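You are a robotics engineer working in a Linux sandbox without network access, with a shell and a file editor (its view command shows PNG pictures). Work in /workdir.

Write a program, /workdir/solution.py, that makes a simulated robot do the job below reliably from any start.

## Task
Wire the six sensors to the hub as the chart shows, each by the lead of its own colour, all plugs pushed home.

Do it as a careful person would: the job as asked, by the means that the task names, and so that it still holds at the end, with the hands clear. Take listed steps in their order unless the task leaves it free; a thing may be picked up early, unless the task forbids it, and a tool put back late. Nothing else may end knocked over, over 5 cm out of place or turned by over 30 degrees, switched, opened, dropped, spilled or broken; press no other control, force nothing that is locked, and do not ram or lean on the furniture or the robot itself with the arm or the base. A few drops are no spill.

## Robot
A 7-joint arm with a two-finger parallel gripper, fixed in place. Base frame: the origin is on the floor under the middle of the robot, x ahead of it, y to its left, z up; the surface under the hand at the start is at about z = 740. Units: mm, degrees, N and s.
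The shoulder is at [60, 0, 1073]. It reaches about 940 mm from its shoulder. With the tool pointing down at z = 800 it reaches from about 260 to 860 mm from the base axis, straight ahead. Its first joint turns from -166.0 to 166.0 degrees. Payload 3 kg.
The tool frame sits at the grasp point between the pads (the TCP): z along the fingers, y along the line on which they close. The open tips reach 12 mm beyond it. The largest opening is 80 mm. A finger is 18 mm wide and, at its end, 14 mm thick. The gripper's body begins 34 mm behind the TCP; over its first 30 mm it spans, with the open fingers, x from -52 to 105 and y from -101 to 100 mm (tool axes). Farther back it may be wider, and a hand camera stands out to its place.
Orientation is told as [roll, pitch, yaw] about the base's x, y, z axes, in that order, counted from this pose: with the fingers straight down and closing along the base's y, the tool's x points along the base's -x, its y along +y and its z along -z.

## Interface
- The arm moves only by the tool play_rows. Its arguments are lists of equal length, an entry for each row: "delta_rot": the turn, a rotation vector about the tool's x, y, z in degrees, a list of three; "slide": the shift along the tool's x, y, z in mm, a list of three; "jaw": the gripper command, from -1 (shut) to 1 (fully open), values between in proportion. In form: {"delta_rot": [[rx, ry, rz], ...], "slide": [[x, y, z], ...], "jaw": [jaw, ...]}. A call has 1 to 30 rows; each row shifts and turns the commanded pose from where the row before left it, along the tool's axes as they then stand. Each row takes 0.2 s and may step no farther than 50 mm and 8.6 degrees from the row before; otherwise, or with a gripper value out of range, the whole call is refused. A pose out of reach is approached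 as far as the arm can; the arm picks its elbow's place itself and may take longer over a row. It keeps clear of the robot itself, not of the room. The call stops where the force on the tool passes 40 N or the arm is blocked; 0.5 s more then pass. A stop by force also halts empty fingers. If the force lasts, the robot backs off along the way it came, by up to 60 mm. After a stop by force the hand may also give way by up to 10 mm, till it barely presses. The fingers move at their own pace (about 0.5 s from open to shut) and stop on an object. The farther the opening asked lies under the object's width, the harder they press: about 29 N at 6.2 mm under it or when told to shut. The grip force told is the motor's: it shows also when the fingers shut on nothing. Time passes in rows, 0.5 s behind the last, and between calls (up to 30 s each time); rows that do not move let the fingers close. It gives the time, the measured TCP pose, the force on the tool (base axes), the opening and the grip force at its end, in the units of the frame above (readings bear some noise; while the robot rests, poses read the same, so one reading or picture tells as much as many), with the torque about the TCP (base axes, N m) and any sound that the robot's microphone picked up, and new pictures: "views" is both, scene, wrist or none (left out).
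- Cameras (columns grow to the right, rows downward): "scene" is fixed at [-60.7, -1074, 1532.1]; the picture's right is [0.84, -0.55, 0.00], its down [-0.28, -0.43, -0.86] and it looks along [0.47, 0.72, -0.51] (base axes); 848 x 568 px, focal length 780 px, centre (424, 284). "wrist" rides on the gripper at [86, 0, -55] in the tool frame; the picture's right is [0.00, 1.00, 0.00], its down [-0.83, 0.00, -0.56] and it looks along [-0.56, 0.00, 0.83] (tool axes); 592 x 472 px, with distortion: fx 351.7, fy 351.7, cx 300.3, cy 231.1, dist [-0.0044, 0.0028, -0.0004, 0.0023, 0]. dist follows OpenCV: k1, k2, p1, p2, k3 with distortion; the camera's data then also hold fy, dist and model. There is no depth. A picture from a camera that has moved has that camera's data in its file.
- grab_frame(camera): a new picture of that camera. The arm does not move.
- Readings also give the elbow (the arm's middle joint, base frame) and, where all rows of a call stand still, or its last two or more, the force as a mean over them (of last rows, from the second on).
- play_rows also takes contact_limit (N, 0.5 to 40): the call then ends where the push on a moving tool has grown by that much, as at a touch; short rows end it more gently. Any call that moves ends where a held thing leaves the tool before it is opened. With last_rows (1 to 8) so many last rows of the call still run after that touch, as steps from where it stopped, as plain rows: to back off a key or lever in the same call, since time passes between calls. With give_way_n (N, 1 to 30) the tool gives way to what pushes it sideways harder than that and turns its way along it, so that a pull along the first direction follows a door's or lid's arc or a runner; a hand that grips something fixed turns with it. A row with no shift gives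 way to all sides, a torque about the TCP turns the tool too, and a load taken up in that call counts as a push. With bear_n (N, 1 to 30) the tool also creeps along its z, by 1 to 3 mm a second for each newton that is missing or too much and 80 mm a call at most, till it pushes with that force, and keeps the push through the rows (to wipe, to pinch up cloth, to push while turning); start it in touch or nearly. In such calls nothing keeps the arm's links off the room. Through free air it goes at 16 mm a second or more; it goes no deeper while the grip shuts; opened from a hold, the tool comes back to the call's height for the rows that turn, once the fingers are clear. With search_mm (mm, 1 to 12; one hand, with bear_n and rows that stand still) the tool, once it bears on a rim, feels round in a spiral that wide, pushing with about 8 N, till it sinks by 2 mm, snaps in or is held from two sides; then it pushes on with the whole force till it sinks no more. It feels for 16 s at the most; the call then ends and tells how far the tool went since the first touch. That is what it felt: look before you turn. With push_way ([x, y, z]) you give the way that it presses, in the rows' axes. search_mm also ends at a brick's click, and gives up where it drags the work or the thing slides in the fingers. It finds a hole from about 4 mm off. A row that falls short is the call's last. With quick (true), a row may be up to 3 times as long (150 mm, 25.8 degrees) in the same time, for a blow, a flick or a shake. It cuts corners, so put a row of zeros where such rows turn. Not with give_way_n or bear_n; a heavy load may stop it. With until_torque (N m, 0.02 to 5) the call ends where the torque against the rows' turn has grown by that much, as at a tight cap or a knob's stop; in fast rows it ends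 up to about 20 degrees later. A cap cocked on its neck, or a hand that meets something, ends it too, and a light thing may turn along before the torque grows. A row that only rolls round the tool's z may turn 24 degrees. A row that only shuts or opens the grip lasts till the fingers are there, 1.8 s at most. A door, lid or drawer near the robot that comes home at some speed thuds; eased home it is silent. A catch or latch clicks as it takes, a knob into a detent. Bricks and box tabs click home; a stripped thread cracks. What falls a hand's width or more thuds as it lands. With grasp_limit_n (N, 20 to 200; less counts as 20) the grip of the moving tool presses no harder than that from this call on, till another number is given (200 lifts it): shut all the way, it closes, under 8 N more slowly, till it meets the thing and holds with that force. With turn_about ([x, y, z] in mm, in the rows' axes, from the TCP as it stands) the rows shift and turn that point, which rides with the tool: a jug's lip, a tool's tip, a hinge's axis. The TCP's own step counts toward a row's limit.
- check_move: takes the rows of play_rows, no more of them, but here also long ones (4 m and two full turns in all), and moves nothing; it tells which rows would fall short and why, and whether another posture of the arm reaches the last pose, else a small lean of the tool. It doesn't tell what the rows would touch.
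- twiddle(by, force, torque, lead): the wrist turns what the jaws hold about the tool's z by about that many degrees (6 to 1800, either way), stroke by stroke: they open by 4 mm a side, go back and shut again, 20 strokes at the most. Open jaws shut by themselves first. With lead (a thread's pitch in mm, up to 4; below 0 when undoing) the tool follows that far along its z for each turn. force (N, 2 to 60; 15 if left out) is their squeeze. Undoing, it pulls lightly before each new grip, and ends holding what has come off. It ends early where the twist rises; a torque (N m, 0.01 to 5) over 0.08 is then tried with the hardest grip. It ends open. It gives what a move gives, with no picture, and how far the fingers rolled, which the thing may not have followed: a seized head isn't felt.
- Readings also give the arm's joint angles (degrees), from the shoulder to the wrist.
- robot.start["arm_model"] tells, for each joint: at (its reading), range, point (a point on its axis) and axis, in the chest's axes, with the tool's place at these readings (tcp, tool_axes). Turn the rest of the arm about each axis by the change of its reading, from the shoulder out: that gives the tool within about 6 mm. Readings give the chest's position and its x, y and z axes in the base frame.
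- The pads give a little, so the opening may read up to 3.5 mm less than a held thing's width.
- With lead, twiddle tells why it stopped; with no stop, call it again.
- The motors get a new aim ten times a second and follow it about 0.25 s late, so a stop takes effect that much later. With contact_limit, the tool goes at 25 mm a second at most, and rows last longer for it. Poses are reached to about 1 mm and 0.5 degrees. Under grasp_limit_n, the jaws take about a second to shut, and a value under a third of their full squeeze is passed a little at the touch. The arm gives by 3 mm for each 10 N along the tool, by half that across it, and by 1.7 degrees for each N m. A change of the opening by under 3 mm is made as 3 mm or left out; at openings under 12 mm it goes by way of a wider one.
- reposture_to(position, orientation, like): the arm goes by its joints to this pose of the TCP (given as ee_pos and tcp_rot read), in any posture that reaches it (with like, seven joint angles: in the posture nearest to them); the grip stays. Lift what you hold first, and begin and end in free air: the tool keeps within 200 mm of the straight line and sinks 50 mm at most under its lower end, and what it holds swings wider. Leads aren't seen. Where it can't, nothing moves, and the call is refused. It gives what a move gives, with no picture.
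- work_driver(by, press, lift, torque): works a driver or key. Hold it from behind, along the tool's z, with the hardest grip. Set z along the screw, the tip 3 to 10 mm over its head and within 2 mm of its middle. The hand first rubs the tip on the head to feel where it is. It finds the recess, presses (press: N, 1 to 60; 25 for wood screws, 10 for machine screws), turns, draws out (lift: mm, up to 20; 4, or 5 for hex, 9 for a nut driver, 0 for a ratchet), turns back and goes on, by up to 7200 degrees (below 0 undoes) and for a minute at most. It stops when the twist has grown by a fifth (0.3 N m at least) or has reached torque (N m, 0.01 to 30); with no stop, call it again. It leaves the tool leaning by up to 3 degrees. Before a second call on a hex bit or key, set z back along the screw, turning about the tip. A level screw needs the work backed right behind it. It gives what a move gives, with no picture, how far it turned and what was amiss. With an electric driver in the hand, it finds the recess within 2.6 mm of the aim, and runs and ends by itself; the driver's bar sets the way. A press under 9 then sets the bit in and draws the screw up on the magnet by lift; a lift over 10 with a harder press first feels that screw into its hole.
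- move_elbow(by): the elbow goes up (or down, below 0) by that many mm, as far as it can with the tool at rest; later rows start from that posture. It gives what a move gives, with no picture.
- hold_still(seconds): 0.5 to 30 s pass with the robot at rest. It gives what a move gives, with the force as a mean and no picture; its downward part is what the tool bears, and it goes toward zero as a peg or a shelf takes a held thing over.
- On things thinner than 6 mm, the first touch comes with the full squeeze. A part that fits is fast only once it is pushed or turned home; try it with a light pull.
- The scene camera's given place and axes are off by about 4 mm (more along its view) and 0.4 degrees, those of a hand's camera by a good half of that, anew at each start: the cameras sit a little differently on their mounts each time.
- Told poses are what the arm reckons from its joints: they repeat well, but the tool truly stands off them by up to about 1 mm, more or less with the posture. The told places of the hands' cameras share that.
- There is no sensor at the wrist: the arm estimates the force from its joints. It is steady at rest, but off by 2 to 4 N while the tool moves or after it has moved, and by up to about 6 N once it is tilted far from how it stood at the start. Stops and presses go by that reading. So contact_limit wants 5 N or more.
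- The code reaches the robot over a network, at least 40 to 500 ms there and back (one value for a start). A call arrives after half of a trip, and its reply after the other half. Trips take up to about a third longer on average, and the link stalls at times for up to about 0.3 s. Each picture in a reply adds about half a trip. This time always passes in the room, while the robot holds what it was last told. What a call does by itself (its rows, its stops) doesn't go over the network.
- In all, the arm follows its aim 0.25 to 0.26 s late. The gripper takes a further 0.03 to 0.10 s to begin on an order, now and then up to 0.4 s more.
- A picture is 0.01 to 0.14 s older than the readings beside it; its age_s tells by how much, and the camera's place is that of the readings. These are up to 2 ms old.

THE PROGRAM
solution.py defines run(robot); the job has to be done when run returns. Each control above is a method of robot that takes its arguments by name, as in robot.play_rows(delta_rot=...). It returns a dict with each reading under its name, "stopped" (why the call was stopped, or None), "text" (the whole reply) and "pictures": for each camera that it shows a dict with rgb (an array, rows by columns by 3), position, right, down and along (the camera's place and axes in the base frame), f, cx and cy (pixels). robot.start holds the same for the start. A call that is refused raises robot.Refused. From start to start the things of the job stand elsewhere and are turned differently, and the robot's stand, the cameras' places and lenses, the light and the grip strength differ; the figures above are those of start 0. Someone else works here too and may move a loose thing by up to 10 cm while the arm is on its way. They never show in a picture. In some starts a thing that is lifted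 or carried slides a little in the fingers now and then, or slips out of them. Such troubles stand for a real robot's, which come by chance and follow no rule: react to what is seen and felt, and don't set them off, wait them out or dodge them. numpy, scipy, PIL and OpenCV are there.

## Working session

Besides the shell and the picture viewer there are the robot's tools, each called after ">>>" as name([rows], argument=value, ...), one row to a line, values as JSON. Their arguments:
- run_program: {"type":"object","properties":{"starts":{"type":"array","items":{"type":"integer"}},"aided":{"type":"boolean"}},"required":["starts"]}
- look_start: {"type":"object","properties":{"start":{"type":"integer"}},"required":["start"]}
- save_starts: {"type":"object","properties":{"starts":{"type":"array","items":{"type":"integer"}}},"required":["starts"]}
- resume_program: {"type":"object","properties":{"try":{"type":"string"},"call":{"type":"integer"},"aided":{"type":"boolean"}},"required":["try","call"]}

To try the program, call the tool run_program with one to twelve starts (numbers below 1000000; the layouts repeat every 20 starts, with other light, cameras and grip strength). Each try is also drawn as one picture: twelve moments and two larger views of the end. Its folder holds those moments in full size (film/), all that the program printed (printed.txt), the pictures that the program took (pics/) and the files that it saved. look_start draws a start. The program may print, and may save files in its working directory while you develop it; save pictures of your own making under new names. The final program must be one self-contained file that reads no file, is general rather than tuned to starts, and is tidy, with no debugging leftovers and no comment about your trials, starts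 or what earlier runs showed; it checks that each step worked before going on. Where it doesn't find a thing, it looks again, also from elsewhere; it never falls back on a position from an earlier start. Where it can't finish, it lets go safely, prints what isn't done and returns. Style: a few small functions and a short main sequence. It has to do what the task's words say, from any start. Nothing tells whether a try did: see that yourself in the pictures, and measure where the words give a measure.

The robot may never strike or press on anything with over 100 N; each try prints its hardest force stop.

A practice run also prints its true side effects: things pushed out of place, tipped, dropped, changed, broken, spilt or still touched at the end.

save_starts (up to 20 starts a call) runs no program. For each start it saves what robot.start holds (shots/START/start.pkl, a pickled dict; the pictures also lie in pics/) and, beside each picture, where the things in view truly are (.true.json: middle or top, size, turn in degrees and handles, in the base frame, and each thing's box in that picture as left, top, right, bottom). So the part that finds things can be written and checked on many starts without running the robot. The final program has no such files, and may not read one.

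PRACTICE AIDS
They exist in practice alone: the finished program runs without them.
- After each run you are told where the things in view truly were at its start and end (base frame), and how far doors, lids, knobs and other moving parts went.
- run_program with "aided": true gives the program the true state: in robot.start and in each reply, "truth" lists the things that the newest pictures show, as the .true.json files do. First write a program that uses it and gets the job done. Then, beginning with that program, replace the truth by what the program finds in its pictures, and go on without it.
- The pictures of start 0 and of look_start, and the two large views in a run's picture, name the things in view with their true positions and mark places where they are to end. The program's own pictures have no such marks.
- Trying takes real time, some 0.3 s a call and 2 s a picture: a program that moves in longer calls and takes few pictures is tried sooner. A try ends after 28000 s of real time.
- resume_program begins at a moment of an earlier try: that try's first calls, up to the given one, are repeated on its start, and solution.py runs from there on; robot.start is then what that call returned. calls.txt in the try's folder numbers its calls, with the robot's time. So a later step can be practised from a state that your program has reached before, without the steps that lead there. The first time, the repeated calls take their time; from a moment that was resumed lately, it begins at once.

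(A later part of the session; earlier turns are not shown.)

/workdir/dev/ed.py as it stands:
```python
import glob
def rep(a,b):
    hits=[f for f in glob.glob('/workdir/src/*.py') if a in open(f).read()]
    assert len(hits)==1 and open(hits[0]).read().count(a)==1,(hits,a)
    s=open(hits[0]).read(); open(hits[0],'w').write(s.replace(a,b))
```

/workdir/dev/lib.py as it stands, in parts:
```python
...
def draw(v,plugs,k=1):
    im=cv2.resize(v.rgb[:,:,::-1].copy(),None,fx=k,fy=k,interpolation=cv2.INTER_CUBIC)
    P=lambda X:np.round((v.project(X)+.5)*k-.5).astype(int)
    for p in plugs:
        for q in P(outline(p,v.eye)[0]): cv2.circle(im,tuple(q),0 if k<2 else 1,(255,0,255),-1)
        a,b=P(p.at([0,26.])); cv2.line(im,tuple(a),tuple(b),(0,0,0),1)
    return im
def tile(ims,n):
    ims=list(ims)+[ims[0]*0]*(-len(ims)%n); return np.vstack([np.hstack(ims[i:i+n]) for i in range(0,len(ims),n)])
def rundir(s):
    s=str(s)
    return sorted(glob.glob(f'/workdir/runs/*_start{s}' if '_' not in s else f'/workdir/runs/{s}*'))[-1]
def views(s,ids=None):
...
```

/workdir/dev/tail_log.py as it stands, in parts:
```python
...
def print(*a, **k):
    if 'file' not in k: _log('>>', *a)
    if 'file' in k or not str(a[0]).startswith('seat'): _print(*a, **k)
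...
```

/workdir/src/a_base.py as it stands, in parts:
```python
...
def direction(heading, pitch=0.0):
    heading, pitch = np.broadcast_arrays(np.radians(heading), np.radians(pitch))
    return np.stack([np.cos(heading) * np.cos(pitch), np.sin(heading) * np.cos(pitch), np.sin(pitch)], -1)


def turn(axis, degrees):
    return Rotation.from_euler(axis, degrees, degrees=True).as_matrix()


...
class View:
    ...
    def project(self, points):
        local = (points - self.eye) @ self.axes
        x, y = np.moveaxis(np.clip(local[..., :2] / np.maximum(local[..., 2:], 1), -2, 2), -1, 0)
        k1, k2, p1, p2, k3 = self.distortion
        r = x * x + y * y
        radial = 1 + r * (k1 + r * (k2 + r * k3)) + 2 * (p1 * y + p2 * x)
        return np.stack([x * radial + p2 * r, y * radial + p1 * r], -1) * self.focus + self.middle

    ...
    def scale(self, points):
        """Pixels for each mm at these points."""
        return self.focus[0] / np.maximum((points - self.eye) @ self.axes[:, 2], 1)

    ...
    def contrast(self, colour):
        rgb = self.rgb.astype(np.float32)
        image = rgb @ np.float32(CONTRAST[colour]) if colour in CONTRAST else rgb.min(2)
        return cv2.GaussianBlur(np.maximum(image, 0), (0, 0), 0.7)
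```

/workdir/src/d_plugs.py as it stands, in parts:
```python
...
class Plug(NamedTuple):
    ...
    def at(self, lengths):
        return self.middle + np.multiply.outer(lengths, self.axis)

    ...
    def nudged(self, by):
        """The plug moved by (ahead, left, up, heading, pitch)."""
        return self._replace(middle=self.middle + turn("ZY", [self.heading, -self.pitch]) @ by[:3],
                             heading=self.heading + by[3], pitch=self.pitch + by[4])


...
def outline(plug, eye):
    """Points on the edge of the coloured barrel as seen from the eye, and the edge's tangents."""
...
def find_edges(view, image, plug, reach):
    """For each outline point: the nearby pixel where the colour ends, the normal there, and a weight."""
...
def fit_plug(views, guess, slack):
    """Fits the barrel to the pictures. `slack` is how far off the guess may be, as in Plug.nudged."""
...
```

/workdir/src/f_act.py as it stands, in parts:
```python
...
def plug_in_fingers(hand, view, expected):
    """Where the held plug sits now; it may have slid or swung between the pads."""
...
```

```bash
cd /workdir; cut -c1-230 runs/007_start0/log.txt | grep -v SURVEY | head -75
```

```text
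[7 t20] rig [ 724.4 -119.7  739.7] 0.03 mount [ 0.4 -1.1 -4.6 -0.1  0.2 -0. ]
[8 t25] chart v 9 {'orange': 5, 'white': 3, 'yellow': 6, 'red': 1, 'green': 4, 'blue': 2}
[11 t33] JOB dt0.8 red[-82.4  65.5   7.5] h30.3 p-0.1 q1.00 -> 95
[14 t45]   site v13 dt1.5 red[-82.6  65.2   8. ] h28.4 p-4.3 q1.00  TRUE d[ 1.2  0.6 -0.7] h29 t90 26 1189 18
[14 t45]   grip dt0.0 cost0.0 [-87.5  62.5  14.4  28.4  14.7   0. ] 28 True [0.  0.  1.5]
[16 t55]     play goal [-87.5  62.5  12.4  28.4  14.7   0. ] off [-0.4 -0.   2.1 -0.1 -0.1 -0.1] F [-1.5 -0.4  1.4] w 27.8 None None
[19 t59]   took v16 w 13.7
[21 t63]   held v17 dt0.1 red[-45.2  95.7  42.1] h0.1 p3.4 q0.94 exp d [-2.  -0.5  0.8] h-0.2 p-0.3  TRUE d[-1.1  0.1  0.3] h1 t95 w 13.7
[23 t69]     play goal [-16.5  94.8  49.8  -0.3  15.1   0. ] off [-6.5  0.1 -0.1 -0.2 -0.5 -0. ] F [-19.9  -0.7   3.1] w 13.7 None snap
[24 t70]   HOME red 95
[29 t81] JOB dt0.4 blue[-94.4 178.7   7.5] h31.0 p0.1 q1.00 -> 57
[32 t93]   site v21 dt2.0 blue[-94.4 178.6   7.8] h28.8 p-3.8 q0.99  TRUE d[ 1.   0.2 -0.4] h30 t90 26 3243 54
[32 t93]   grip dt0.0 cost0.0 [-99.4 175.8  14.4  28.8  15.2   0. ] 28 True [0.  0.  1.5]
[34 t104]     play goal [-99.4 175.8  12.4  28.8  15.2   0. ] off [-0.8  0.2  2.2 -0.   0.  -0.1] F [-1.1 -2.   2.7] w 27.8 None None
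[37 t108]   took v24 w 13.7
[39 t112]   held v25 dt1.0 blue[-43.   57.4  42.1] h0.0 p4.5 q0.84 exp d [-4.6 -0.6  0.5] h0.1 p-0.1  TRUE d[-3.4  0.4  1.2] h-0 t94 w 13.7
[41 t118]     play goal [-19.6  57.   49.9   0.   14.4   0. ] off [-3.3 -0.2 -0.3 -0.  -0.2 -0.4] F [-10.9  -1.1   0. ] w 13.9 None snap
[42 t119]   HOME blue 57
[47 t131] JOB dt0.4 green[-24.6 354.5   7.5] h-19.6 p-0.1 q1.00 -> 255
[50 t144]   site v29 dt1.7 green[-25.1 354.2   7.9] h-19.3 p-5.7 q0.96  TRUE d[ 1.8 -0.5 -0.6] h-21 t90 26 1851 27
[50 t144]   grip dt0.0 cost14.2 [-64.  368.9  13.4 -19.7   6.    0. ] 16 False [0.  0.  1.5]
[52 t154]     play goal [-64.  368.9  11.4 -19.7   6.    0. ] off [ 0.  -0.3  2.2  0.   0.1 -0.2] F [-3.3 -3.1  4.8] w 15.4 None None
[55 t159]   took v32 w 3.4
[57 t164]     play goal [-111.5  357.3   17.9   -0.4    6.1    0. ] off [-0.  -0.  -1.2 -0.3  0.2 -0.2] F [ 1.3 -1.4 -0.8] w 3.4 None None
[59 t168]   LAID green [-120.6  357.4  103.    -0.4    6.1    0. ]
[62 t176] JOB dt0.3 green[-65.  354.2   7.5] h-16.7 p-0.1 q1.00 -> 255
[65 t188]   site v36 dt1.9 green[-65.1 354.3   7.7] h-16.1 p-6.4 q1.00  TRUE d[ 1.9 -0.6  0.6] h-17 t90 25 2524 36
[65 t188]   grip dt0.0 cost0.0 [-70.2 355.8  14.2 -16.1  12.6   0. ] 28 True [0.  0.  1.5]
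[67 t200]     play goal [-70.2 355.8  12.2 -16.1  12.6   0. ] off [ 0.2 -0.9  1.9  0.1 -0.1 -0.2] F [-0.7 -0.4  0.2] w 28.3 stopped in row 21: the force on the tool changed by as much as was asked; the commanded pose now lies on t
[70 t204]   took v39 w 13.7
[72 t208]   held v40 dt1.0 green[-45.4 255.7  42.5] h-1.1 p5.3 q0.71 exp d [-2.4 -0.5 -0.4] h-0.5 p0.0  TRUE d[-0.9 -1.   0.8] h-1 t97 w 13.7
[74 t214]     play goal [-16.2 254.7  48.8   0.1  13.7   0. ] off [-7.1  0.8 -0.6 -0.1  0.4 -0.1] F [-24.5  -3.6  -1.1] w 13.7 None snap
[75 t216]   HOME green 255
[80 t227] JOB dt0.3 red[-113.6  126.2    7.5] h20.5 p0.1 q1.00 -> 175
[83 t238]   site v44 dt1.3 red[-113.6  126.5    7.9] h17.8 p-5.1 q1.00  TRUE d[ 1.2 -0.8  0.5] h19 t90 26 1111 45
[83 t238]   grip dt0.0 cost0.0 [-118.8  124.9   14.3   17.8   13.9    0. ] 28 True [0.  0.  1.5]
[85 t248]     play goal [-118.8  124.9   12.3   17.8   13.9    0. ] off [-1.2  0.1  2.2  0.   0.1 -0.1] F [-2.2 -1.7  3.6] w 27.6 None None
[88 t252]   took v47 w 13.9
[90 t256]   held v48 dt1.0 red[-45.4 175.7  42. ] h0.3 p3.6 q0.72 exp d [-2.3 -1.   0.1] h-0.3 p-0.2  TRUE d[-1.  -1.   0.3] h-0 t95 w 13.9
[92 t262]     play goal [-17.5 174.1  49.6  -0.7  15.2   0. ] off [-6.5  1.3 -1.1 -0.2 -0.4 -0.3] F [-17.8  -1.4  -0.6] w 13.9 None snap
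[93 t263]   HOME red 175
[98 t274] JOB dt0.2 white[-98.  -66.6   7.5] h16.9 p-0.0 q1.00 -> 19
[101 t284]   site v52 dt1.5 white[-98.4 -66.6   8. ] h16.0 p-4.1 q1.00  TRUE d[ 0.9 -0.6 -0.6] h16 t90 25 966 54
[101 t284]   grip dt0.0 cost0.0 [-103.8  -68.2   14.4   16.    14.9    0. ] 28 True [0.  0.  1.5]
[103 t294]     play goal [-103.8  -68.2   12.4   16.    14.9    0. ] off [-1.4 -0.2  2.  -0.2 -0.2 -0.1] F [-0.7 -0.7  2.5] w 28.1 None None
[106 t299]   took v55 w 13.7
[108 t302]   held v56 dt1.4 white[-48.3  20.3  44.3] h-0.3 p8.1 q0.74 exp d [ 0.3 -0.6 -2.3] h-0.2 p-0.0  TRUE d[ 1.9 -0.5 -1.9] h-0 t95 w 13.7
[108 t302] >> Trying again: the white plug sits askew in the fingers.
[110 t310]     play goal [-78.  -19.8  19.3  -0.   18.7   0. ] off [-1.1  0.1 -0.2 -0.4  0.  -0.2] F [-0.8 -0.6 -2.1] w 13.7 None None
[112 t313]   LAID white [-106.3  -19.8  103.    -0.    18.7    0. ]
[115 t322] JOB dt0.2 white[-70.5 -20.7   7.5] h-7.2 p-0.1 q1.00 -> 19
[118 t332]   site v60 dt1.4 white[-70.6 -20.5   8. ] h-6.8 p-4.4 q0.99  TRUE d[ 1.2 -0.8 -0.7] h-7 t90 16 1579 54
[118 t332]   grip dt0.0 cost3.7 [-76.5 -22.8  14.4  -6.8  14.6   0. ] 28 True [0.  0.  1.5]
[120 t343]     play goal [-76.5 -22.8  12.4  -6.8  14.6   0. ] off [-1.4  0.3  2.2 -0.  -0.2 -0.4] F [-1.  -1.4 -1.2] w 28.1 stopped in row 22: the force on the tool changed by as much as was asked; the commanded pose now lies on 
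[123 t348]   took v63 w 13.9
[125 t351]   held v64 dt1.1 white[-43.9  15.9  43.6] h-0.3 p11.4 q0.65 exp d [-2.6  2.5 -1.1] h-0.6 p0.1  TRUE d[-1.5 -1.1 -1.3] h-0 t95 w 13.9
[125 t351] >> Trying again: the white plug sits askew in the fingers.
[127 t358]     play goal [-78.  -24.6  19.3   0.   19.1   0. ] off [ 0.3  0.1  0.1 -0.2  0.2  0. ] F [-0.4 -0.8 -0.7] w 13.9 None None
[129 t361]   LAID white [-107.   -24.6  103.     0.    19.1    0. ]
[132 t370] JOB dt0.2 white[-69.9 -24.1   7.5] h-8.5 p-0.1 q1.00 -> 19
[135 t380]   site v68 dt1.3 white[-70.4 -24.3   7.9] h-8.7 p-4.8 q0.99  TRUE d[ 1.  -1.   0.4] h-9 t90 24 1444 45
[135 t380]   grip dt0.0 cost6.9 [-73.  -23.9  14.3  -8.7  14.2   0. ] 28 True [0.  0.  1.5]
[137 t390]     play goal [-73.  -23.9  12.3  -8.7  14.2   0. ] off [-0.  -1.1  1.8 -0.1  0.3  0. ] F [-1.3 -2.1  4.1] w 27.4 None None
[140 t395]   took v71 w 13.9
[142 t398]   held v72 dt0.2 white[-45.7  17.8  42.7] h0.3 p3.4 q0.82 exp d [-1.1  1.1 -0.2] h-0.1 p0.3  TRUE d[ 0.3 -1.   0.6] h-1 t95 w 13.9
[144 t404]     play goal [-12.5  20.   48.5  -0.6  16.1   0. ] off [-6.8 -0.9 -0.6 -0.1 -0.4 -0.1] F [-27.5  -0.7   1.6] w 13.9 None snap
[145 t405]   HOME white 19
[150 t416] JOB dt0.3 orange[ -39.2 -204.2    7.5] h6.6 p-0.1 q1.00 -> -57
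[153 t427]   site v76 dt2.2 orange[ -39.2 -204.     8. ] h8.4 p-4.8 q1.00  25 2781 99
[153 t427]   grip dt0.0 cost0.8 [ -47.6 -205.2   14.3    8.4   14.2    0. ] 28 True [0.  0.  1.5]
[155 t438]     play goal [ -47.6 -205.2   12.3    8.4   14.2    0. ] off [-0.3 -1.7  1.9 -0.2  0.3 -0.2] F [-3.5 -0.9  1.5] w 27.6 None None
[158 t442]   took v79 w 13.9
[160 t446]   held v80 dt0.8 orange[-39.9 -60.2  40.2] h-0.4 p9.5 q0.80 exp d [-6.6  1.5  2. ] h-0.3 p0.5  w 13.9
[160 t446] >> Trying again: the orange plug sits askew in the fingers.
[162 t453]     play goal [-78.  -60.1  19.3  -0.   19.9   0. ] off [ 0.8 -1.2  0.2 -0.1  0.4  0.1] F [ 0.  0. -2.] w 13.9 None None
```

View /workdir/runs/007_start0/film.png

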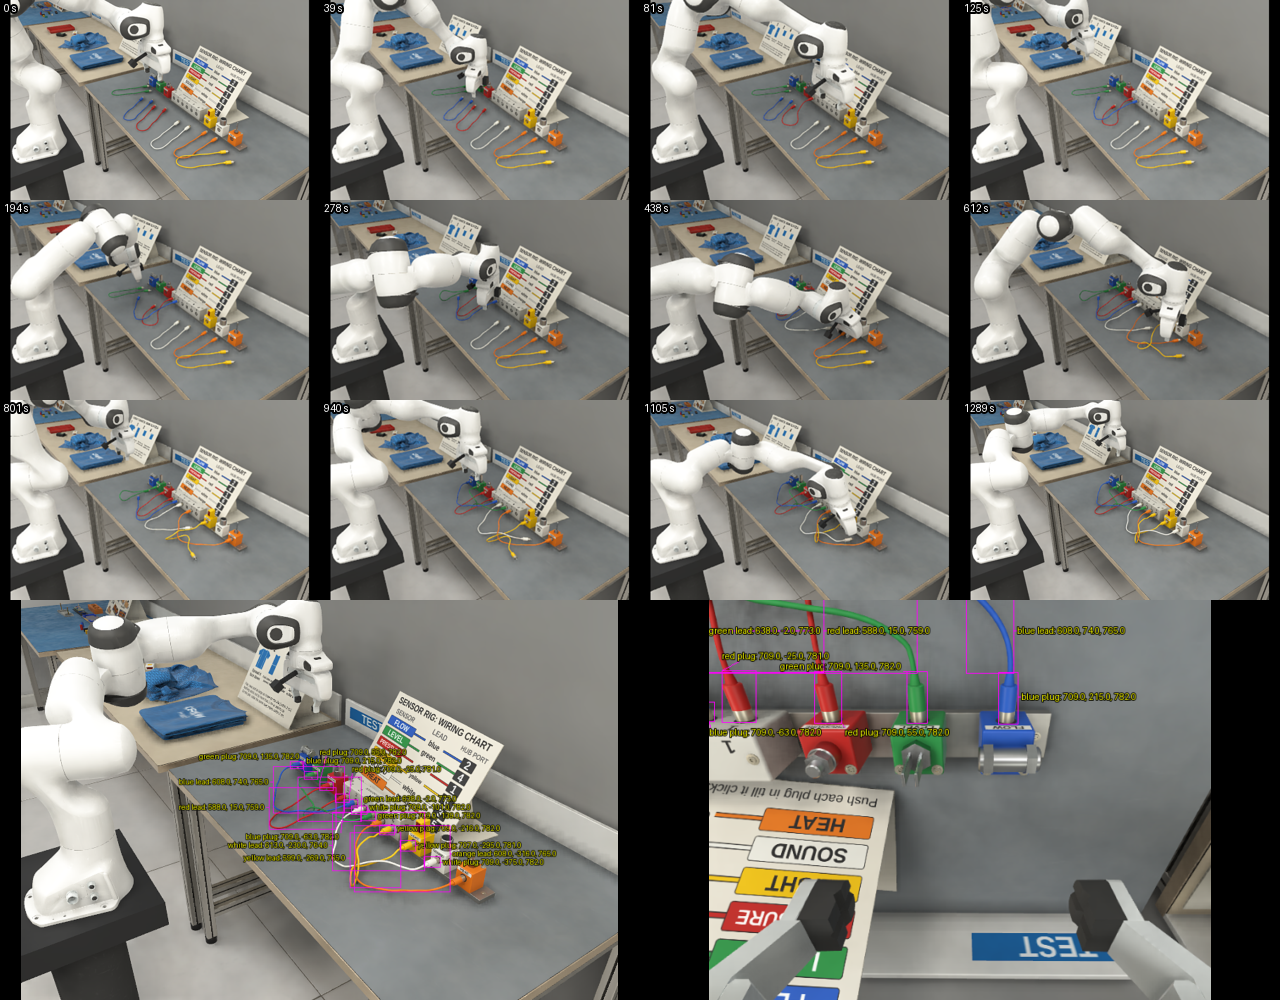

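```bash
cd /workdir && grep -n "passed\|blocked\|seat \|pop" runs/007_start0/log.txt | cut -c1-330; grep -n "held" runs/007_start0/log.txt | cut -c1-170|tail -14; grep -B3 "HOME" runs/007_start0/log.txt | grep play | cut -c1-200; head -30 runs/007_start0/calls.txt | cut -c1-200
```

```text
136:[260 t731]     play goal [ -69.  -206.2   11.4   -3.1    6.     0. ] off [-1.8 -0.2  2.1 -0.2  0.   0. ] F [-0.6 -1.4  0. ] w 15.8 stopped in row 19: the force on the tool passed its limit at 40 N (the readings are from after the stop); the commanded pose is now the measured one None
154:[293 t823]     play goal [ -82.3 -129.8   12.5  -25.8   16.2    0. ] off [ 0.5 -0.5  1.9  0.1  0.1 -0.1] F [-0.  -0.4 -1.2] w 27.6 stopped in row 22: the force on the tool passed its limit at 40 N (the readings are from after the stop); the commanded pose is now the measured one None
244:[458 t1274] >> seat -335 orange -0.6 0.77 1.0
245:[458 t1274] >> seat -255 white -0.6 0.96 1.0
246:[459 t1276] >> seat -175 yellow 2.3 0.71 1.0
247:[459 t1276] >> seat -95 yellow 0.3 0.76 1.0
248:[460 t1279] >> seat -57 orange 0.3 0.76 1.0
249:[460 t1279] >> seat -19 green 0.2 0.76 1.0
250:[461 t1280] >> seat 19 white -0.1 0.74 1.0
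251:[461 t1280] >> seat 57 blue -0.2 0.76 1.0
252:[462 t1283] >> seat 95 red 0.6 0.76 1.0
253:[462 t1283] >> seat 175 red 0.3 0.73 1.0
254:[463 t1285] >> seat 255 green -0.2 0.72 1.0
255:[463 t1285] >> seat 335 blue -0.3 0.71 1.0
92:[177 t493]   held v88 dt0.1 orange[-45.9 -63.8  43.8] h-0.9 p3.3 q0.93 exp d [-1.2  4.8 -1.1] h-0.4 p0.3  w 13.9
101:[195 t544]   held v96 dt0.1 yellow[ -44.  -179.8   44.8] h-0.3 p6.2 q0.84 exp d [-2.6  2.2 -0.4] h-0.3 p0.3  TRUE d[-1.5 -0.5  0.6] h-1 t98 w 13.7
118:[228 t639]   held v111 dt0.1 yellow[ -43.1 -101.9   42.6] h-0.8 p1.6 q0.84 exp d [-2.8  3.3 -0.6] h-0.5 p0.4  TRUE d[-1.4 -0.4 -0.3] h-0 t92 w 13.7
120:[233 t649]   held v112 dt0.1 yellow[-48.9 -93.5  44.2] h0.4 p8.0 q0.98 exp d [ 0.9  0.1 -1.2] h0.1 p-0.0  TRUE d[-1.6 -0.7  0.1] h3 t100 w 13.9
147:[280 t784]   held v134 dt0.1 orange[ -43.8 -335.7   42.3] h0.2 p3.3 q0.87 exp d [-3.2  0.1  0.5] h0.1 p0.2  w 13.9
156:[298 t832]   held v142 dt0.1 white[ -43.9 -254.8   43.1] h-0.2 p9.0 q0.82 exp d [-3.2  0.1 -0.6] h-0.3 p0.0  TRUE d[-2.6 -0.5 -0.7] h-0 t93 w 13.9
166:[315 t879]   held v150 dt0.1 green[-44.9 -19.4  43.4] h-0.2 p4.5 q0.91 exp d [-2.5  0.4 -0.7] h-0.3 p0.2  TRUE d[-1.6  0.1  0.9] h10 t96 w 13.9
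175:[333 t925]   held v158 dt0.1 blue[-45.  335.4  41.9] h-0.1 p-0.4 q0.85 exp d [-2.7 -1.   1. ] h-0.0 p0.0  TRUE d[-1.3  0.3  0.4] h-0 t90 w 13.9
184:[351 t976]   held v166 dt0.2 yellow[-42.8 -94.5  42.5] h-0.7 p-8.9 q0.92 exp d [-3.1 -0.5 -0.5] h-0.3 p-0.3  TRUE d[ 5.3  0.3 -1.2] h12 t82 w 13.9
193:[369 t1025]   held v174 dt1.1 white[ -51.1 -254.2   40.4] h-0.2 p-27.3 q0.47 exp d [ 3.8 -0.9  0.9] h-0.2 p-0.1  TRUE d[4.6 1.  1.9] h20 t92 w 13.7
211:[401 t1119]   held v189 dt1.0 white[ -44.6 -255.4   42.5] h-0.4 p11.3 q0.78 exp d [-2.2 -0.3 -0.9] h-0.2 p-0.1  TRUE d[-0.9  0.1 -1.2] h1 t95 w 13.7
221:[418 t1167]   held v197 dt1.1 white[ -54.2 -255.3   41.6] h1.4 p-33.4 q0.60 exp d [ 7.3 -0.3  0. ] h0.0 p-0.2  TRUE d[9.7 1.  0.8] h15 t99 w 13.9
231:[435 t1215]   held v205 dt1.2 white[ -43.5 -255.6   43.1] h5.1 p11.9 q0.68 exp d [-3.7 -0.7 -1. ] h-0.2 p-0.3  TRUE d[-3.  -0.7 -0.8] h11 t93 w 13.9
241:[452 t1263]   held v213 dt0.1 white[ -45.  -257.4   42.4] h-0.2 p3.8 q0.86 exp d [-2.2  0.9  0.3] h-0.2 p0.0  TRUE d[-0.5  0.2 -0.1] h3 t95 w 13.9
[23 t69]     play goal [-16.5  94.8  49.8  -0.3  15.1   0. ] off [-6.5  0.1 -0.1 -0.2 -0.5 -0. ] F [-19.9  -0.7   3.1] w 13.7 None snap
[41 t118]     play goal [-19.6  57.   49.9   0.   14.4   0. ] off [-3.3 -0.2 -0.3 -0.  -0.2 -0.4] F [-10.9  -1.1   0. ] w 13.9 None snap
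[74 t214]     play goal [-16.2 254.7  48.8   0.1  13.7   0. ] off [-7.1  0.8 -0.6 -0.1  0.4 -0.1] F [-24.5  -3.6  -1.1] w 13.7 None snap
[92 t262]     play goal [-17.5 174.1  49.6  -0.7  15.2   0. ] off [-6.5  1.3 -1.1 -0.2 -0.4 -0.3] F [-17.8  -1.4  -0.6] w 13.9 None snap
[144 t404]     play goal [-12.5  20.   48.5  -0.6  16.1   0. ] off [-6.8 -0.9 -0.6 -0.1 -0.4 -0.1] F [-27.5  -0.7   1.6] w 13.9 None snap
[179 t498]     play goal [-16.2 -55.9  48.1   0.3  16.5   0. ] off [-5.4 -1.  -0.4 -0.1 -0.6  0. ] F [-22.    2.6  -0.9] w 13.9 None snap
[197 t549]     play goal [ -15.9 -173.7   50.5   -0.3   13.5    0. ] off [-5.5 -1.5  0.4 -0.1 -0.4  0.1] F [-20.    6.1   2. ] w 13.7 None snap
[282 t789]     play goal [ -20.2 -334.3   49.3   -0.3   16.     0. ] off [-5.8 -0.9  0.4  0.1 -0.1  0. ] F [-22.5   5.    3.5] w 13.9 None snap
[317 t884]     play goal [-16.  -19.4  47.8  -0.2  14.6   0. ] off [-6.  -0.1  0.1 -0.2 -0.3 -0.1] F [-16.7   1.1  -1.5] w 13.9 None snap
[335 t931]     play goal [-18.5 335.3  49.6   0.1  19.1   0. ] off [-4.9 -0.7 -0.4  0.  -0.4 -0.4] F [-12.7  -1.9  -2.1] w 13.9 None snap
[353 t982]     play goal [-20.7 -95.3  49.4   0.3  27.6   0. ] off [-9.8 -0.6 -0.9 -0.1 -0.9  0.1] F [-4.7 -0.9 -0.8] w 13.9 stopped in row 13: the force on the tool changed by as much as was asked; t
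[454 t1269]     play goal [ -16.  -254.1   50.2   -0.2   15.3   -0. ] off [-5.3 -1.3 -1.1  0.1 -0.6 -0.2] F [-19.5   6.3  -0.7] w 13.9 None snap
1 1.9 s play_rows
2 5.6 s play_rows
3 8.9 s play_rows
4 11.7 s play_rows
5 14.6 s play_rows
6 17.4 s play_rows
7 20.5 s play_rows
8 24.9 s play_rows
9 27.9 s play_rows
10 30.7 s play_rows
11 33.4 s play_rows
12 38.8 s play_rows
13 41.9 s play_rows
14 45.1 s play_rows
15 49.4 s play_rows
16 54.9 s play_rows
17 55.8 s play_rows
18 57.2 s play_rows
19 59.4 s play_rows
20 61.4 s play_rows
21 63.2 s play_rows
22 65.1 s play_rows
23 68.7 s play_rows
24 69.8 s play_rows
25 71.2 s play_rows
26 72.8 s play_rows
27 75.6 s play_rows
28 78.3 s play_rows
29 81.0 s play_rows
30 87.1 s play_rows
```

```bash
cd /workdir && cat > dev/t4.py <<'E'
from lib import *
V=views('007_',[13,14,15,52,53,54])
ims=[]
for c,m,h,ids in (('red',[-82.6,65.2,8],28.4,(13,14,15)),('white',[-98.4,-66.6,8],16,(52,53,54))):
    vs=[V[i] for i in ids]
    p,_=fit_plug(vs,Plug(c,np.array(m),h),[9,9,9,20,20]); print(p)
    for v in vs:
        k=5; im=draw(v,[p],k); u=(v.project(p.middle)*k).astype(int); ims.append(cv2.getRectSubPix(im,(560,560),tuple(map(float,u))))
cv2.imwrite('v/a.png',tile(ims,3))
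E
python3 dev/t4.py
```

```text
Plug(colour='red', middle=array([-82.6,  65.2,   8. ]), heading=np.float64(28.404140609361963), pitch=np.float64(-4.339473507759771), quality=np.float32(1.0))
Plug(colour='white', middle=array([-98.4, -66.6,   8. ]), heading=np.float64(15.98765165012067), pitch=np.float64(-4.182336880161317), quality=np.float32(1.0))
```

View /workdir/v/a.png

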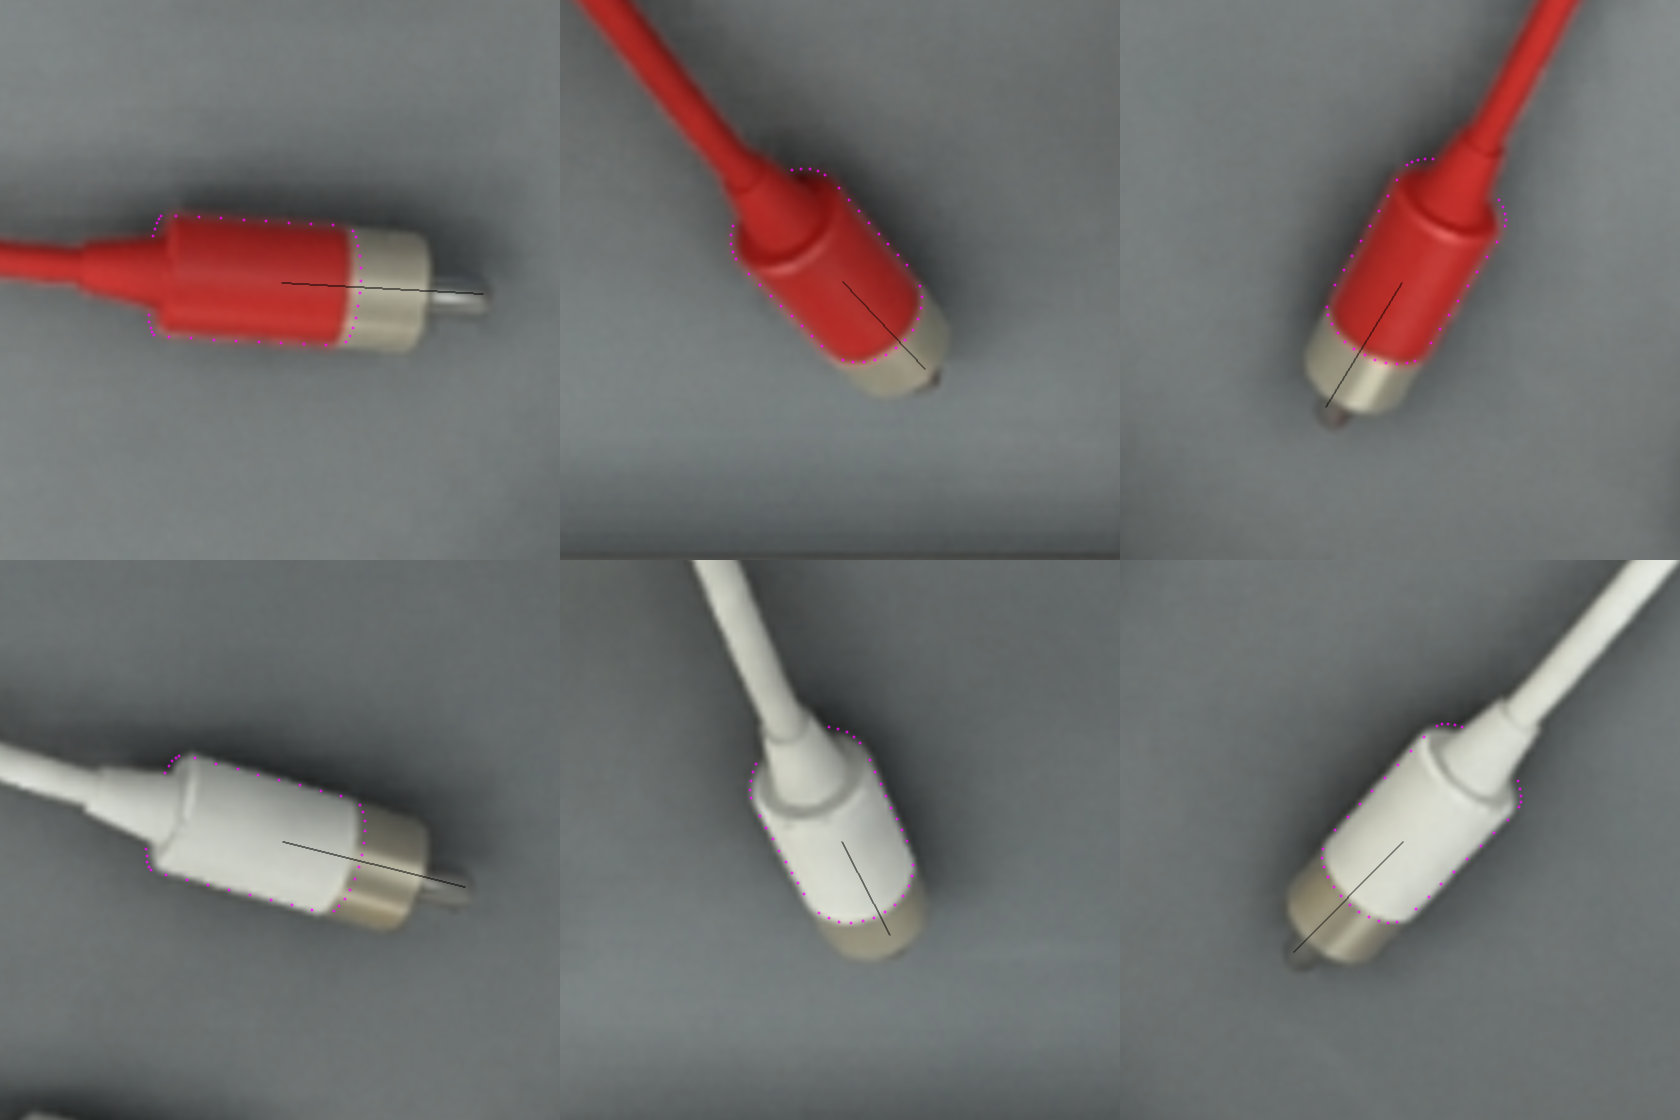

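```bash
cd /workdir && cat > dev/t5.py <<'E'
from lib import *
import lib,re
L=open(rundir('007_')+'/log.txt').read()
S=[(int(m[1]),m[2],np.array(m[3].split(),float),float(m[4]),float(m[5]),np.array(m[6].split(),float),float(m[7]),float(m[8])) for m in re.finditer(r'site v(\d+) dt\S+ (\w+)\[(.*?)\] h(\S+) p(\S+) q\S+  TRUE d\[(.*?)\] h(\S+) t(\d+)',L)]
V=views('007_',[s[0]+k for s in S for k in range(3)])
for rear,front,rad in ((-15.6,7.7,7.5),(-15.6,6,7.5),(-15.6,5.2,7.5),(-15.6,5.6,7.4),(-15.6,4.5,7.5)):
    lib.BARREL_REAR,lib.BARREL_FRONT,lib.PLUG_RADIUS=rear,front,rad
    E=[]
    for i,c,m,h,p,d,th,tt in S:
        vs=[V[i+k] for k in range(3)]
        q,_=fit_plug(vs,Plug(c,m,h,p),[9,9,9,20,20])
        g=[]
        for v in vs:
            px,n,w=find_edges(v,v.contrast(c),q,1.0); g.append(np.sum((px-v.project(outline(q,v.eye)[0]))*n,1)/v.scale(q.middle))
        g=np.median(np.reshape(g,(-1,19)),0)
        E.append(np.r_[(q.middle-m-d)@turn('z',h),q.pitch-(tt-90),g[:4].mean(),g[4:8].mean(),g[8:14].mean(),g[14:].mean()])
    E=np.array(E); np.set_printoptions(precision=2); print(rear,front,rad,np.median(E,0),E.std(0)[:4])
E
python3 dev/t5.py; sed -n 112,124p runs/007_start0/log.txt | cut -c1-260; python3 - <<'E'
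import sys; sys.path.insert(0,'dev')
from lib import *
V=views('007_'); last=None
for i,v in V.items():
    for t in v.truth or []:
        if t['name']=='yellow plug' and abs(t['centre'][1]+295)<4 and t['centre'][0]>700:
            s=(t['centre'],t['yaw'],t['tilt'])
            if s!=last: print(i,v.call,s); last=s
ims=[]
for i in (17,25,40,56,64,80,111,112,166,174,197,205):
    v=V[i]; im=cv2.resize(v.rgb[290:440,220:380,::-1],None,fx=2.5,fy=2.5,interpolation=cv2.INTER_CUBIC)[::-1,::-1].copy(); cv2.putText(im,str(i),(5,20),0,.7,(255,0,255),2); ims.append(im)
cv2.imwrite('v/a.png',tile(ims,4))
E
```

```text
-15.6 7.7 7.5 [-1.16  0.03 -0.24 -4.48 -0.12 -0.08 -0.34 -0.57] [0.45 0.45 0.45 2.89]
-15.6 6 7.5 [-0.15 -0.    0.02 -1.69 -0.08 -0.1  -0.11 -0.18] [0.38 0.5  0.46 1.09]
-15.6 5.2 7.5 [ 0.27 -0.04  0.1  -1.34 -0.11 -0.12  0.03  0.  ] [0.39 0.51 0.46 0.7 ]
-15.6 5.6 7.4 [ 0.05 -0.04  0.16 -0.89 -0.02 -0.04 -0.01 -0.04] [0.38 0.52 0.46 0.77]
-15.6 4.5 7.5 [ 0.7  -0.04  0.13 -1.06 -0.1  -0.14  0.15  0.19] [0.4  0.5  0.46 0.86]
[218 t607] SURVEY v106 dt0.7 b335(-135,255,61) g-19(-49,299,-1) y-95(-91,-361,-27) w-255(-77,-133,-23) o-335(-30,-277,-18)
[218 t607] JOB dt0.1 yellow[ -90.9 -361.1    7.5] h-26.7 p-0.1 q1.00 -> -95
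[221 t618]   site v107 dt1.8 yellow[ -91.1 -361.     8. ] h-25.3 p-4.6 q1.00  TRUE d[ 0.5 -0.3  0.4] h-26 t90 26 2282 99
[221 t618]   grip dt0.0 cost0.0 [ -96.1 -358.6   14.4  -25.3   14.4    0. ] 28 True [0.  0.  1.5]
[223 t630]     play goal [ -96.1 -358.6   12.4  -25.3   14.4    0. ] off [-1.1 -3.3  2.1 -0.4  0.5 -0.1] F [-1.2 -0.2  1.3] w 28.3 None None
[226 t634]   took v110 w 13.7
[228 t639]   held v111 dt0.1 yellow[ -43.1 -101.9   42.6] h-0.8 p1.6 q0.84 exp d [-2.8  3.3 -0.6] h-0.5 p0.4  TRUE d[-1.4 -0.4 -0.3] h-0 t92 w 13.7
[230 t644]     play goal [-18.  -93.8  49.8  -0.2  18.3   0. ] off [-11.7  -5.7  -5.9  -0.4  -0.5   0. ] F [-1.7 -1.4 -1.3] w 13.9 stopped in row 12: the force on the tool changed by as much as was asked; the commanded pose now lies on the row's line, as far a
[233 t649]   held v112 dt0.1 yellow[-48.9 -93.5  44.2] h0.4 p8.0 q0.98 exp d [ 0.9  0.1 -1.2] h0.1 p-0.0  TRUE d[-1.6 -0.7  0.1] h3 t100 w 13.9
[233 t649] >> Trying again: the yellow plug sits askew in the fingers.
[235 t655]     play goal [ -78.  -193.8   19.2    0.    18.3    0. ] off [14.8 -0.5  5.   0.1  0.4  0.3] F [-2.9 -0.6 -0.1] w 13.9 stopped in row 14: the force on the tool changed by as much as was asked; the commanded pose now lies on the row's line, as far a
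[237 t658]   LAID yellow [ -89.9 -194.7  103.     0.1   18.7    0.3]
[240 t666] SURVEY v115 dt1.0 b335(-135,255,60) g-19(-49,299,-2) y-95(-26,-202,-17) w-255(-78,-134,-24) o-335(-29,-273,-32)
97 201 ([709.0, -295.0, 782.0], -90.0, 91)
113 238 ([707.0, -294.0, 783.0], -92.0, 89)
120 253 ([707.0, -294.0, 782.0], -92.0, 89)
127 268 ([707.0, -295.0, 782.0], -90.0, 90)
153 323 ([707.0, -295.0, 782.0], -90.0, 91)
167 357 ([707.0, -295.0, 782.0], -91.0, 91)
189 401 ([707.0, -295.0, 781.0], -91.0, 91)
206 440 ([707.0, -295.0, 781.0], -91.0, 92)
```

View /workdir/v/a.png

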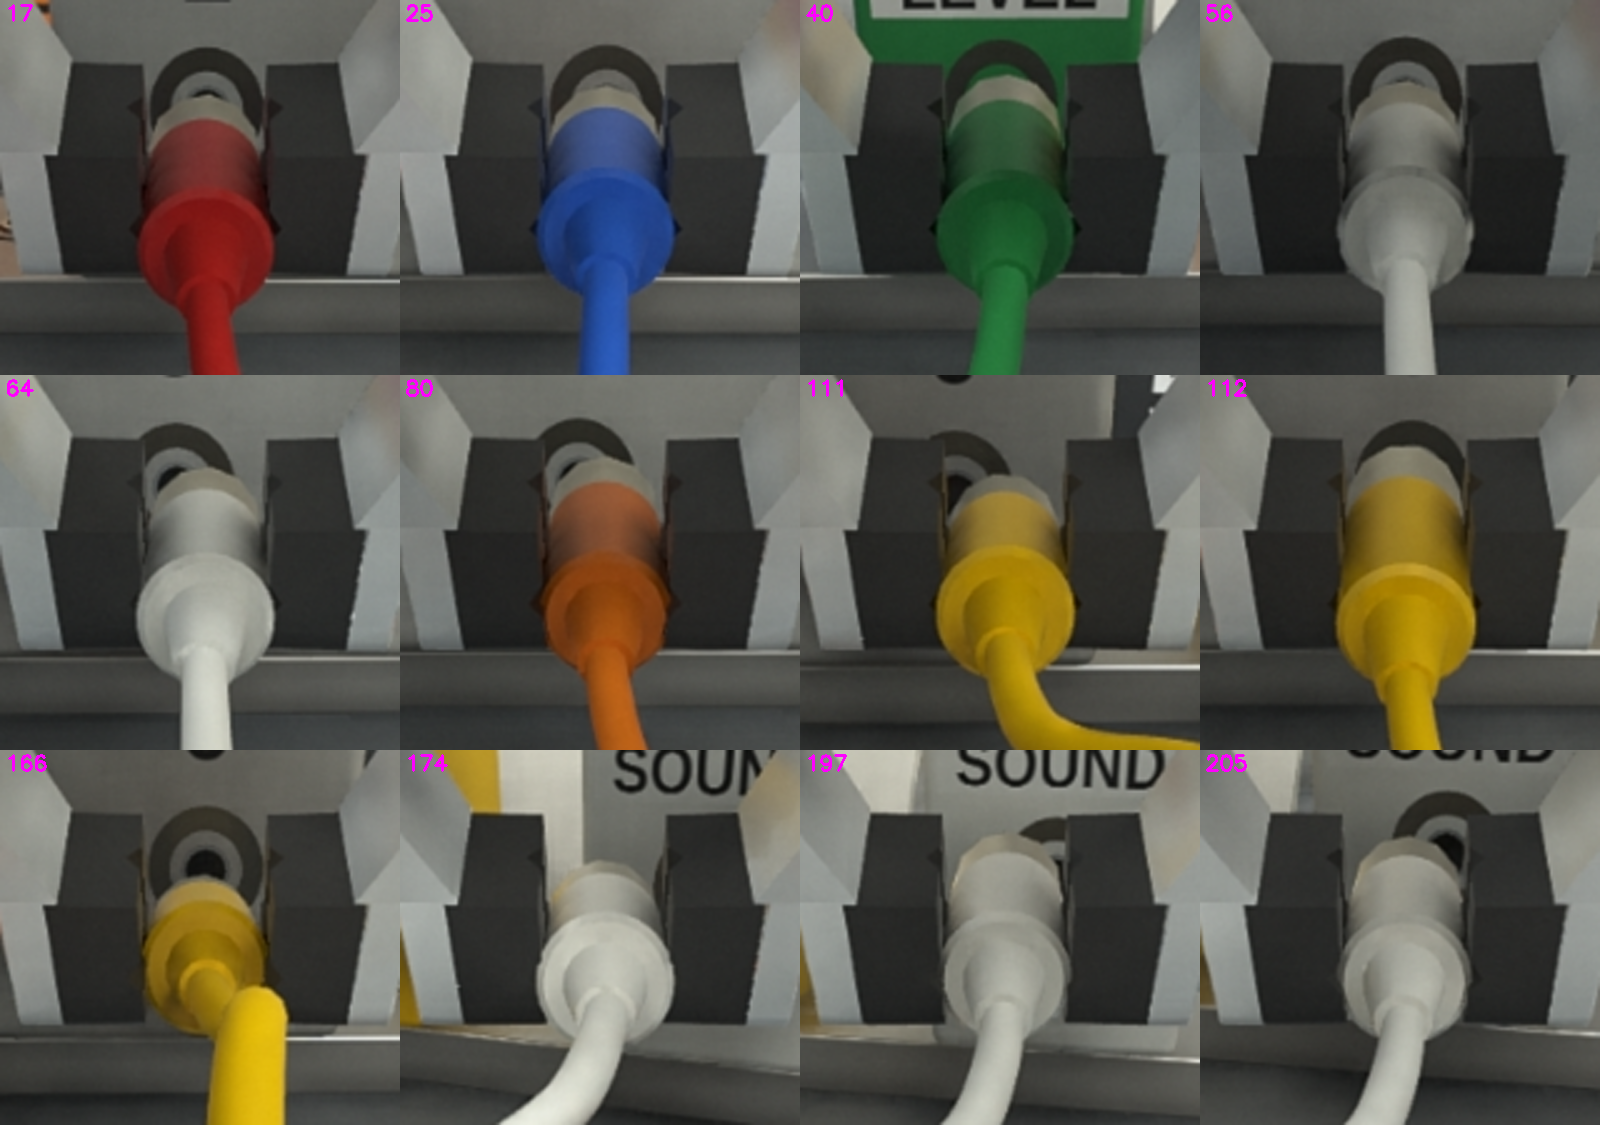

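```bash
cd /workdir && grep -o "stopped in row.*" runs/007_start0/log.txt | sed 's/row [0-9]*/row N/' | sort | uniq -c; grep -n "^\[35[0-4]" runs/007_start0/log.txt; cat > dev/t6.py <<'E'
from lib import *
import lib,re
def cases(runs):
    out=[]
    for r in runs:
        L=open(r+'/log.txt').read()
        S=[(int(m[1]),m[2],np.array(m[3].split(),float),np.array(m[4].split(),float),float(m[5]),float(m[6]),np.array(m[7].split(),float),float(m[8])) for m in re.finditer(r'held v(\d+) dt\S+ (\w+)\[(.*?)\] h\S+ p\S+ q\S+ exp d \[(.*?)\] h(\S+) p(\S+)  TRUE d\[(.*?)\] h\S+ t(\d+)',L)]
        V=views(r.split('/')[-1],[s[0] for s in S])
        for i,c,m,e,h,p,d,t in S: out.append((r.split('/')[-1],V[i],Plug(c,m+e,h,p),Plug(c,m+d,h,t-90)))
    return out
if __name__=='__main__':
    for r,v,e,t in cases(sorted(glob.glob('/workdir/runs/'+sys.argv[1]+'*'))):
        if r.startswith('007'): e=e.nudged(np.array([1.2,0,0,0,4.4]))
        class H: width=14
        p=plug_in_fingers(H,v,e)
        print(r,v.id,p.colour,'err',p.middle-t.middle,f'pitch {p.pitch-t.pitch:.1f} tipz {p.at(26)[2]-t.at(26)[2]:.1f} q{p.quality:.2f} | exp',e.middle-t.middle,f'{e.pitch-t.pitch:.1f}')
E
cd dev; python3 - <<'E'
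from ed import rep
rep("-26.0, -15.6, 7.7, 17.0, 26.0","-26.0, -15.6, 5.5, 16.0, 26.0")
rep("CABLE_LENGTH = 7.5, 2.4","CABLE_LENGTH = 7.4, 2.4")
rep("np.linspace(-14, 6, 8)","np.linspace(-14, 4, 8)")
rep("plug.at(np.arange(-12, 6))","plug.at(np.arange(-13, 4))")
rep("core + 2.5 * direction(*way)","core + 4 * direction(*way)")
E
cd ..; python3 dev/t6.py 007;  python3 - <<'E'
import sys; sys.path.insert(0,'dev')
from lib import *
ids=(56,64,142,174,189,197,205,213);V=views('007_',ids)
ims=[]
for k in (0,3):
  for i in ids:
    f=cv2.GaussianBlur(V[i].rgb.astype(np.float32),(0,0),.7); g=f.min(2)-k*np.clip(f[...,0]-f[...,2],-25,60)
    im=cv2.resize(np.clip(g,0,255).astype(np.uint8)[310:430,260:340],None,fx=2.5,fy=2.5,interpolation=cv2.INTER_CUBIC)[::-1,::-1].copy(); ims.append(im)
cv2.imwrite('v/a.png',tile(ims,8))
E
```

```text
      4 stopped in row N: the force on the tool changed by as much as was asked; the commanded pose now lies on the row's line, as far along as the tool got None
      1 stopped in row N: the force on the tool changed by as much as was asked; the commanded pose now lies on the row's line, as far along as the tool got snap
      2 stopped in row N: the force on the tool passed its limit at 40 N (the readings are from after the stop); the commanded pose is now the measured one None
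184:[351 t976]   held v166 dt0.2 yellow[-42.8 -94.5  42.5] h-0.7 p-8.9 q0.92 exp d [-3.1 -0.5 -0.5] h-0.3 p-0.3  TRUE d[ 5.3  0.3 -1.2] h12 t82 w 13.9
185:[353 t982]     play goal [-20.7 -95.3  49.4   0.3  27.6   0. ] off [-9.8 -0.6 -0.9 -0.1 -0.9  0.1] F [-4.7 -0.9 -0.8] w 13.9 stopped in row 13: the force on the tool changed by as much as was asked; the commanded pose now lies on the row's line, as far along as the tool got snap
186:[354 t983]   HOME yellow -95
007_start0 17 red err [ 1.  -0.1  0.2] pitch 1.5 tipz 0.9 q0.95 | exp [ 0.3 -0.6  0.5] -0.9
007_start0 25 blue err [ 0.9 -0.4 -0. ] pitch 1.2 tipz 0.6 q0.82 | exp [-0.  -1.  -0.7] 0.3
007_start0 40 green err [ 0.7  1.1 -0.2] pitch 1.3 tipz 0.4 q0.72 | exp [-0.3  0.5 -1.2] -2.6
007_start0 48 red err [-1.9  0.9  6.6] pitch -14.5 tipz 0.0 q0.78 | exp [-0.1 -0.  -0.2] -0.8
007_start0 56 white err [0.9 0.5 1.9] pitch 11.0 tipz 6.8 q0.69 | exp [-0.4 -0.1 -0.4] -0.6
007_start0 64 white err [1.5 1.1 2. ] pitch 11.1 tipz 7.0 q0.66 | exp [0.1 3.6 0.2] -0.5
007_start0 72 white err [-2.2  1.   0.4] pitch -0.3 tipz 0.2 q0.83 | exp [-0.2  2.1 -0.8] -0.3
007_start0 96 yellow err [1.2 0.5 0. ] pitch 1.2 tipz 0.6 q0.84 | exp [ 0.1  2.7 -1. ] -3.3
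007_start0 111 yellow err [0.9 0.5 0.9] pitch 1.4 tipz 1.5 q0.86 | exp [-0.2  3.7 -0.3] 2.8
007_start0 112 yellow err [1.2 0.7 0.7] pitch 1.5 tipz 1.3 q0.95 | exp [ 3.7  0.8 -1.3] -5.6
007_start0 142 white err [1.9 0.5 1.5] pitch 8.6 tipz 5.3 q0.79 | exp [0.6 0.6 0.1] 1.4
007_start0 150 green err [ 1.2 -0.1 -0.3] pitch 1.1 tipz 0.2 q0.94 | exp [ 0.3  0.3 -1.6] -1.4
007_start0 158 blue err [ 0.6 -0.3  0.2] pitch 1.3 tipz 0.8 q0.85 | exp [-0.2 -1.3  0.6] 4.4
007_start0 166 yellow err [-3.9 -0.6  0.8] pitch -0.4 tipz 0.7 q0.84 | exp [-7.2 -0.8  0.7] 12.1
007_start0 174 white err [-2.4 -1.1 -2.9] pitch -24.8 tipz -13.9 q0.50 | exp [ 0.4 -1.9 -1. ] 2.3
007_start0 189 white err [ 0.6 -0.   1.9] pitch 9.7 tipz 6.2 q0.76 | exp [-0.1 -0.4  0.3] -0.7
007_start0 197 white err [ 6.6 -0.1 -0.3] pitch 4.8 tipz 1.9 q0.68 | exp [-1.2 -1.3 -0.8] -4.8
007_start0 205 white err [8.  1.2 0.5] pitch 20.5 tipz 9.5 q0.70 | exp [ 0.5 -0.  -0.2] 1.1
007_start0 213 white err [ 0.3 -0.2  0.8] pitch 2.2 tipz 1.8 q0.85 | exp [-0.5  0.7  0.4] -0.6
```

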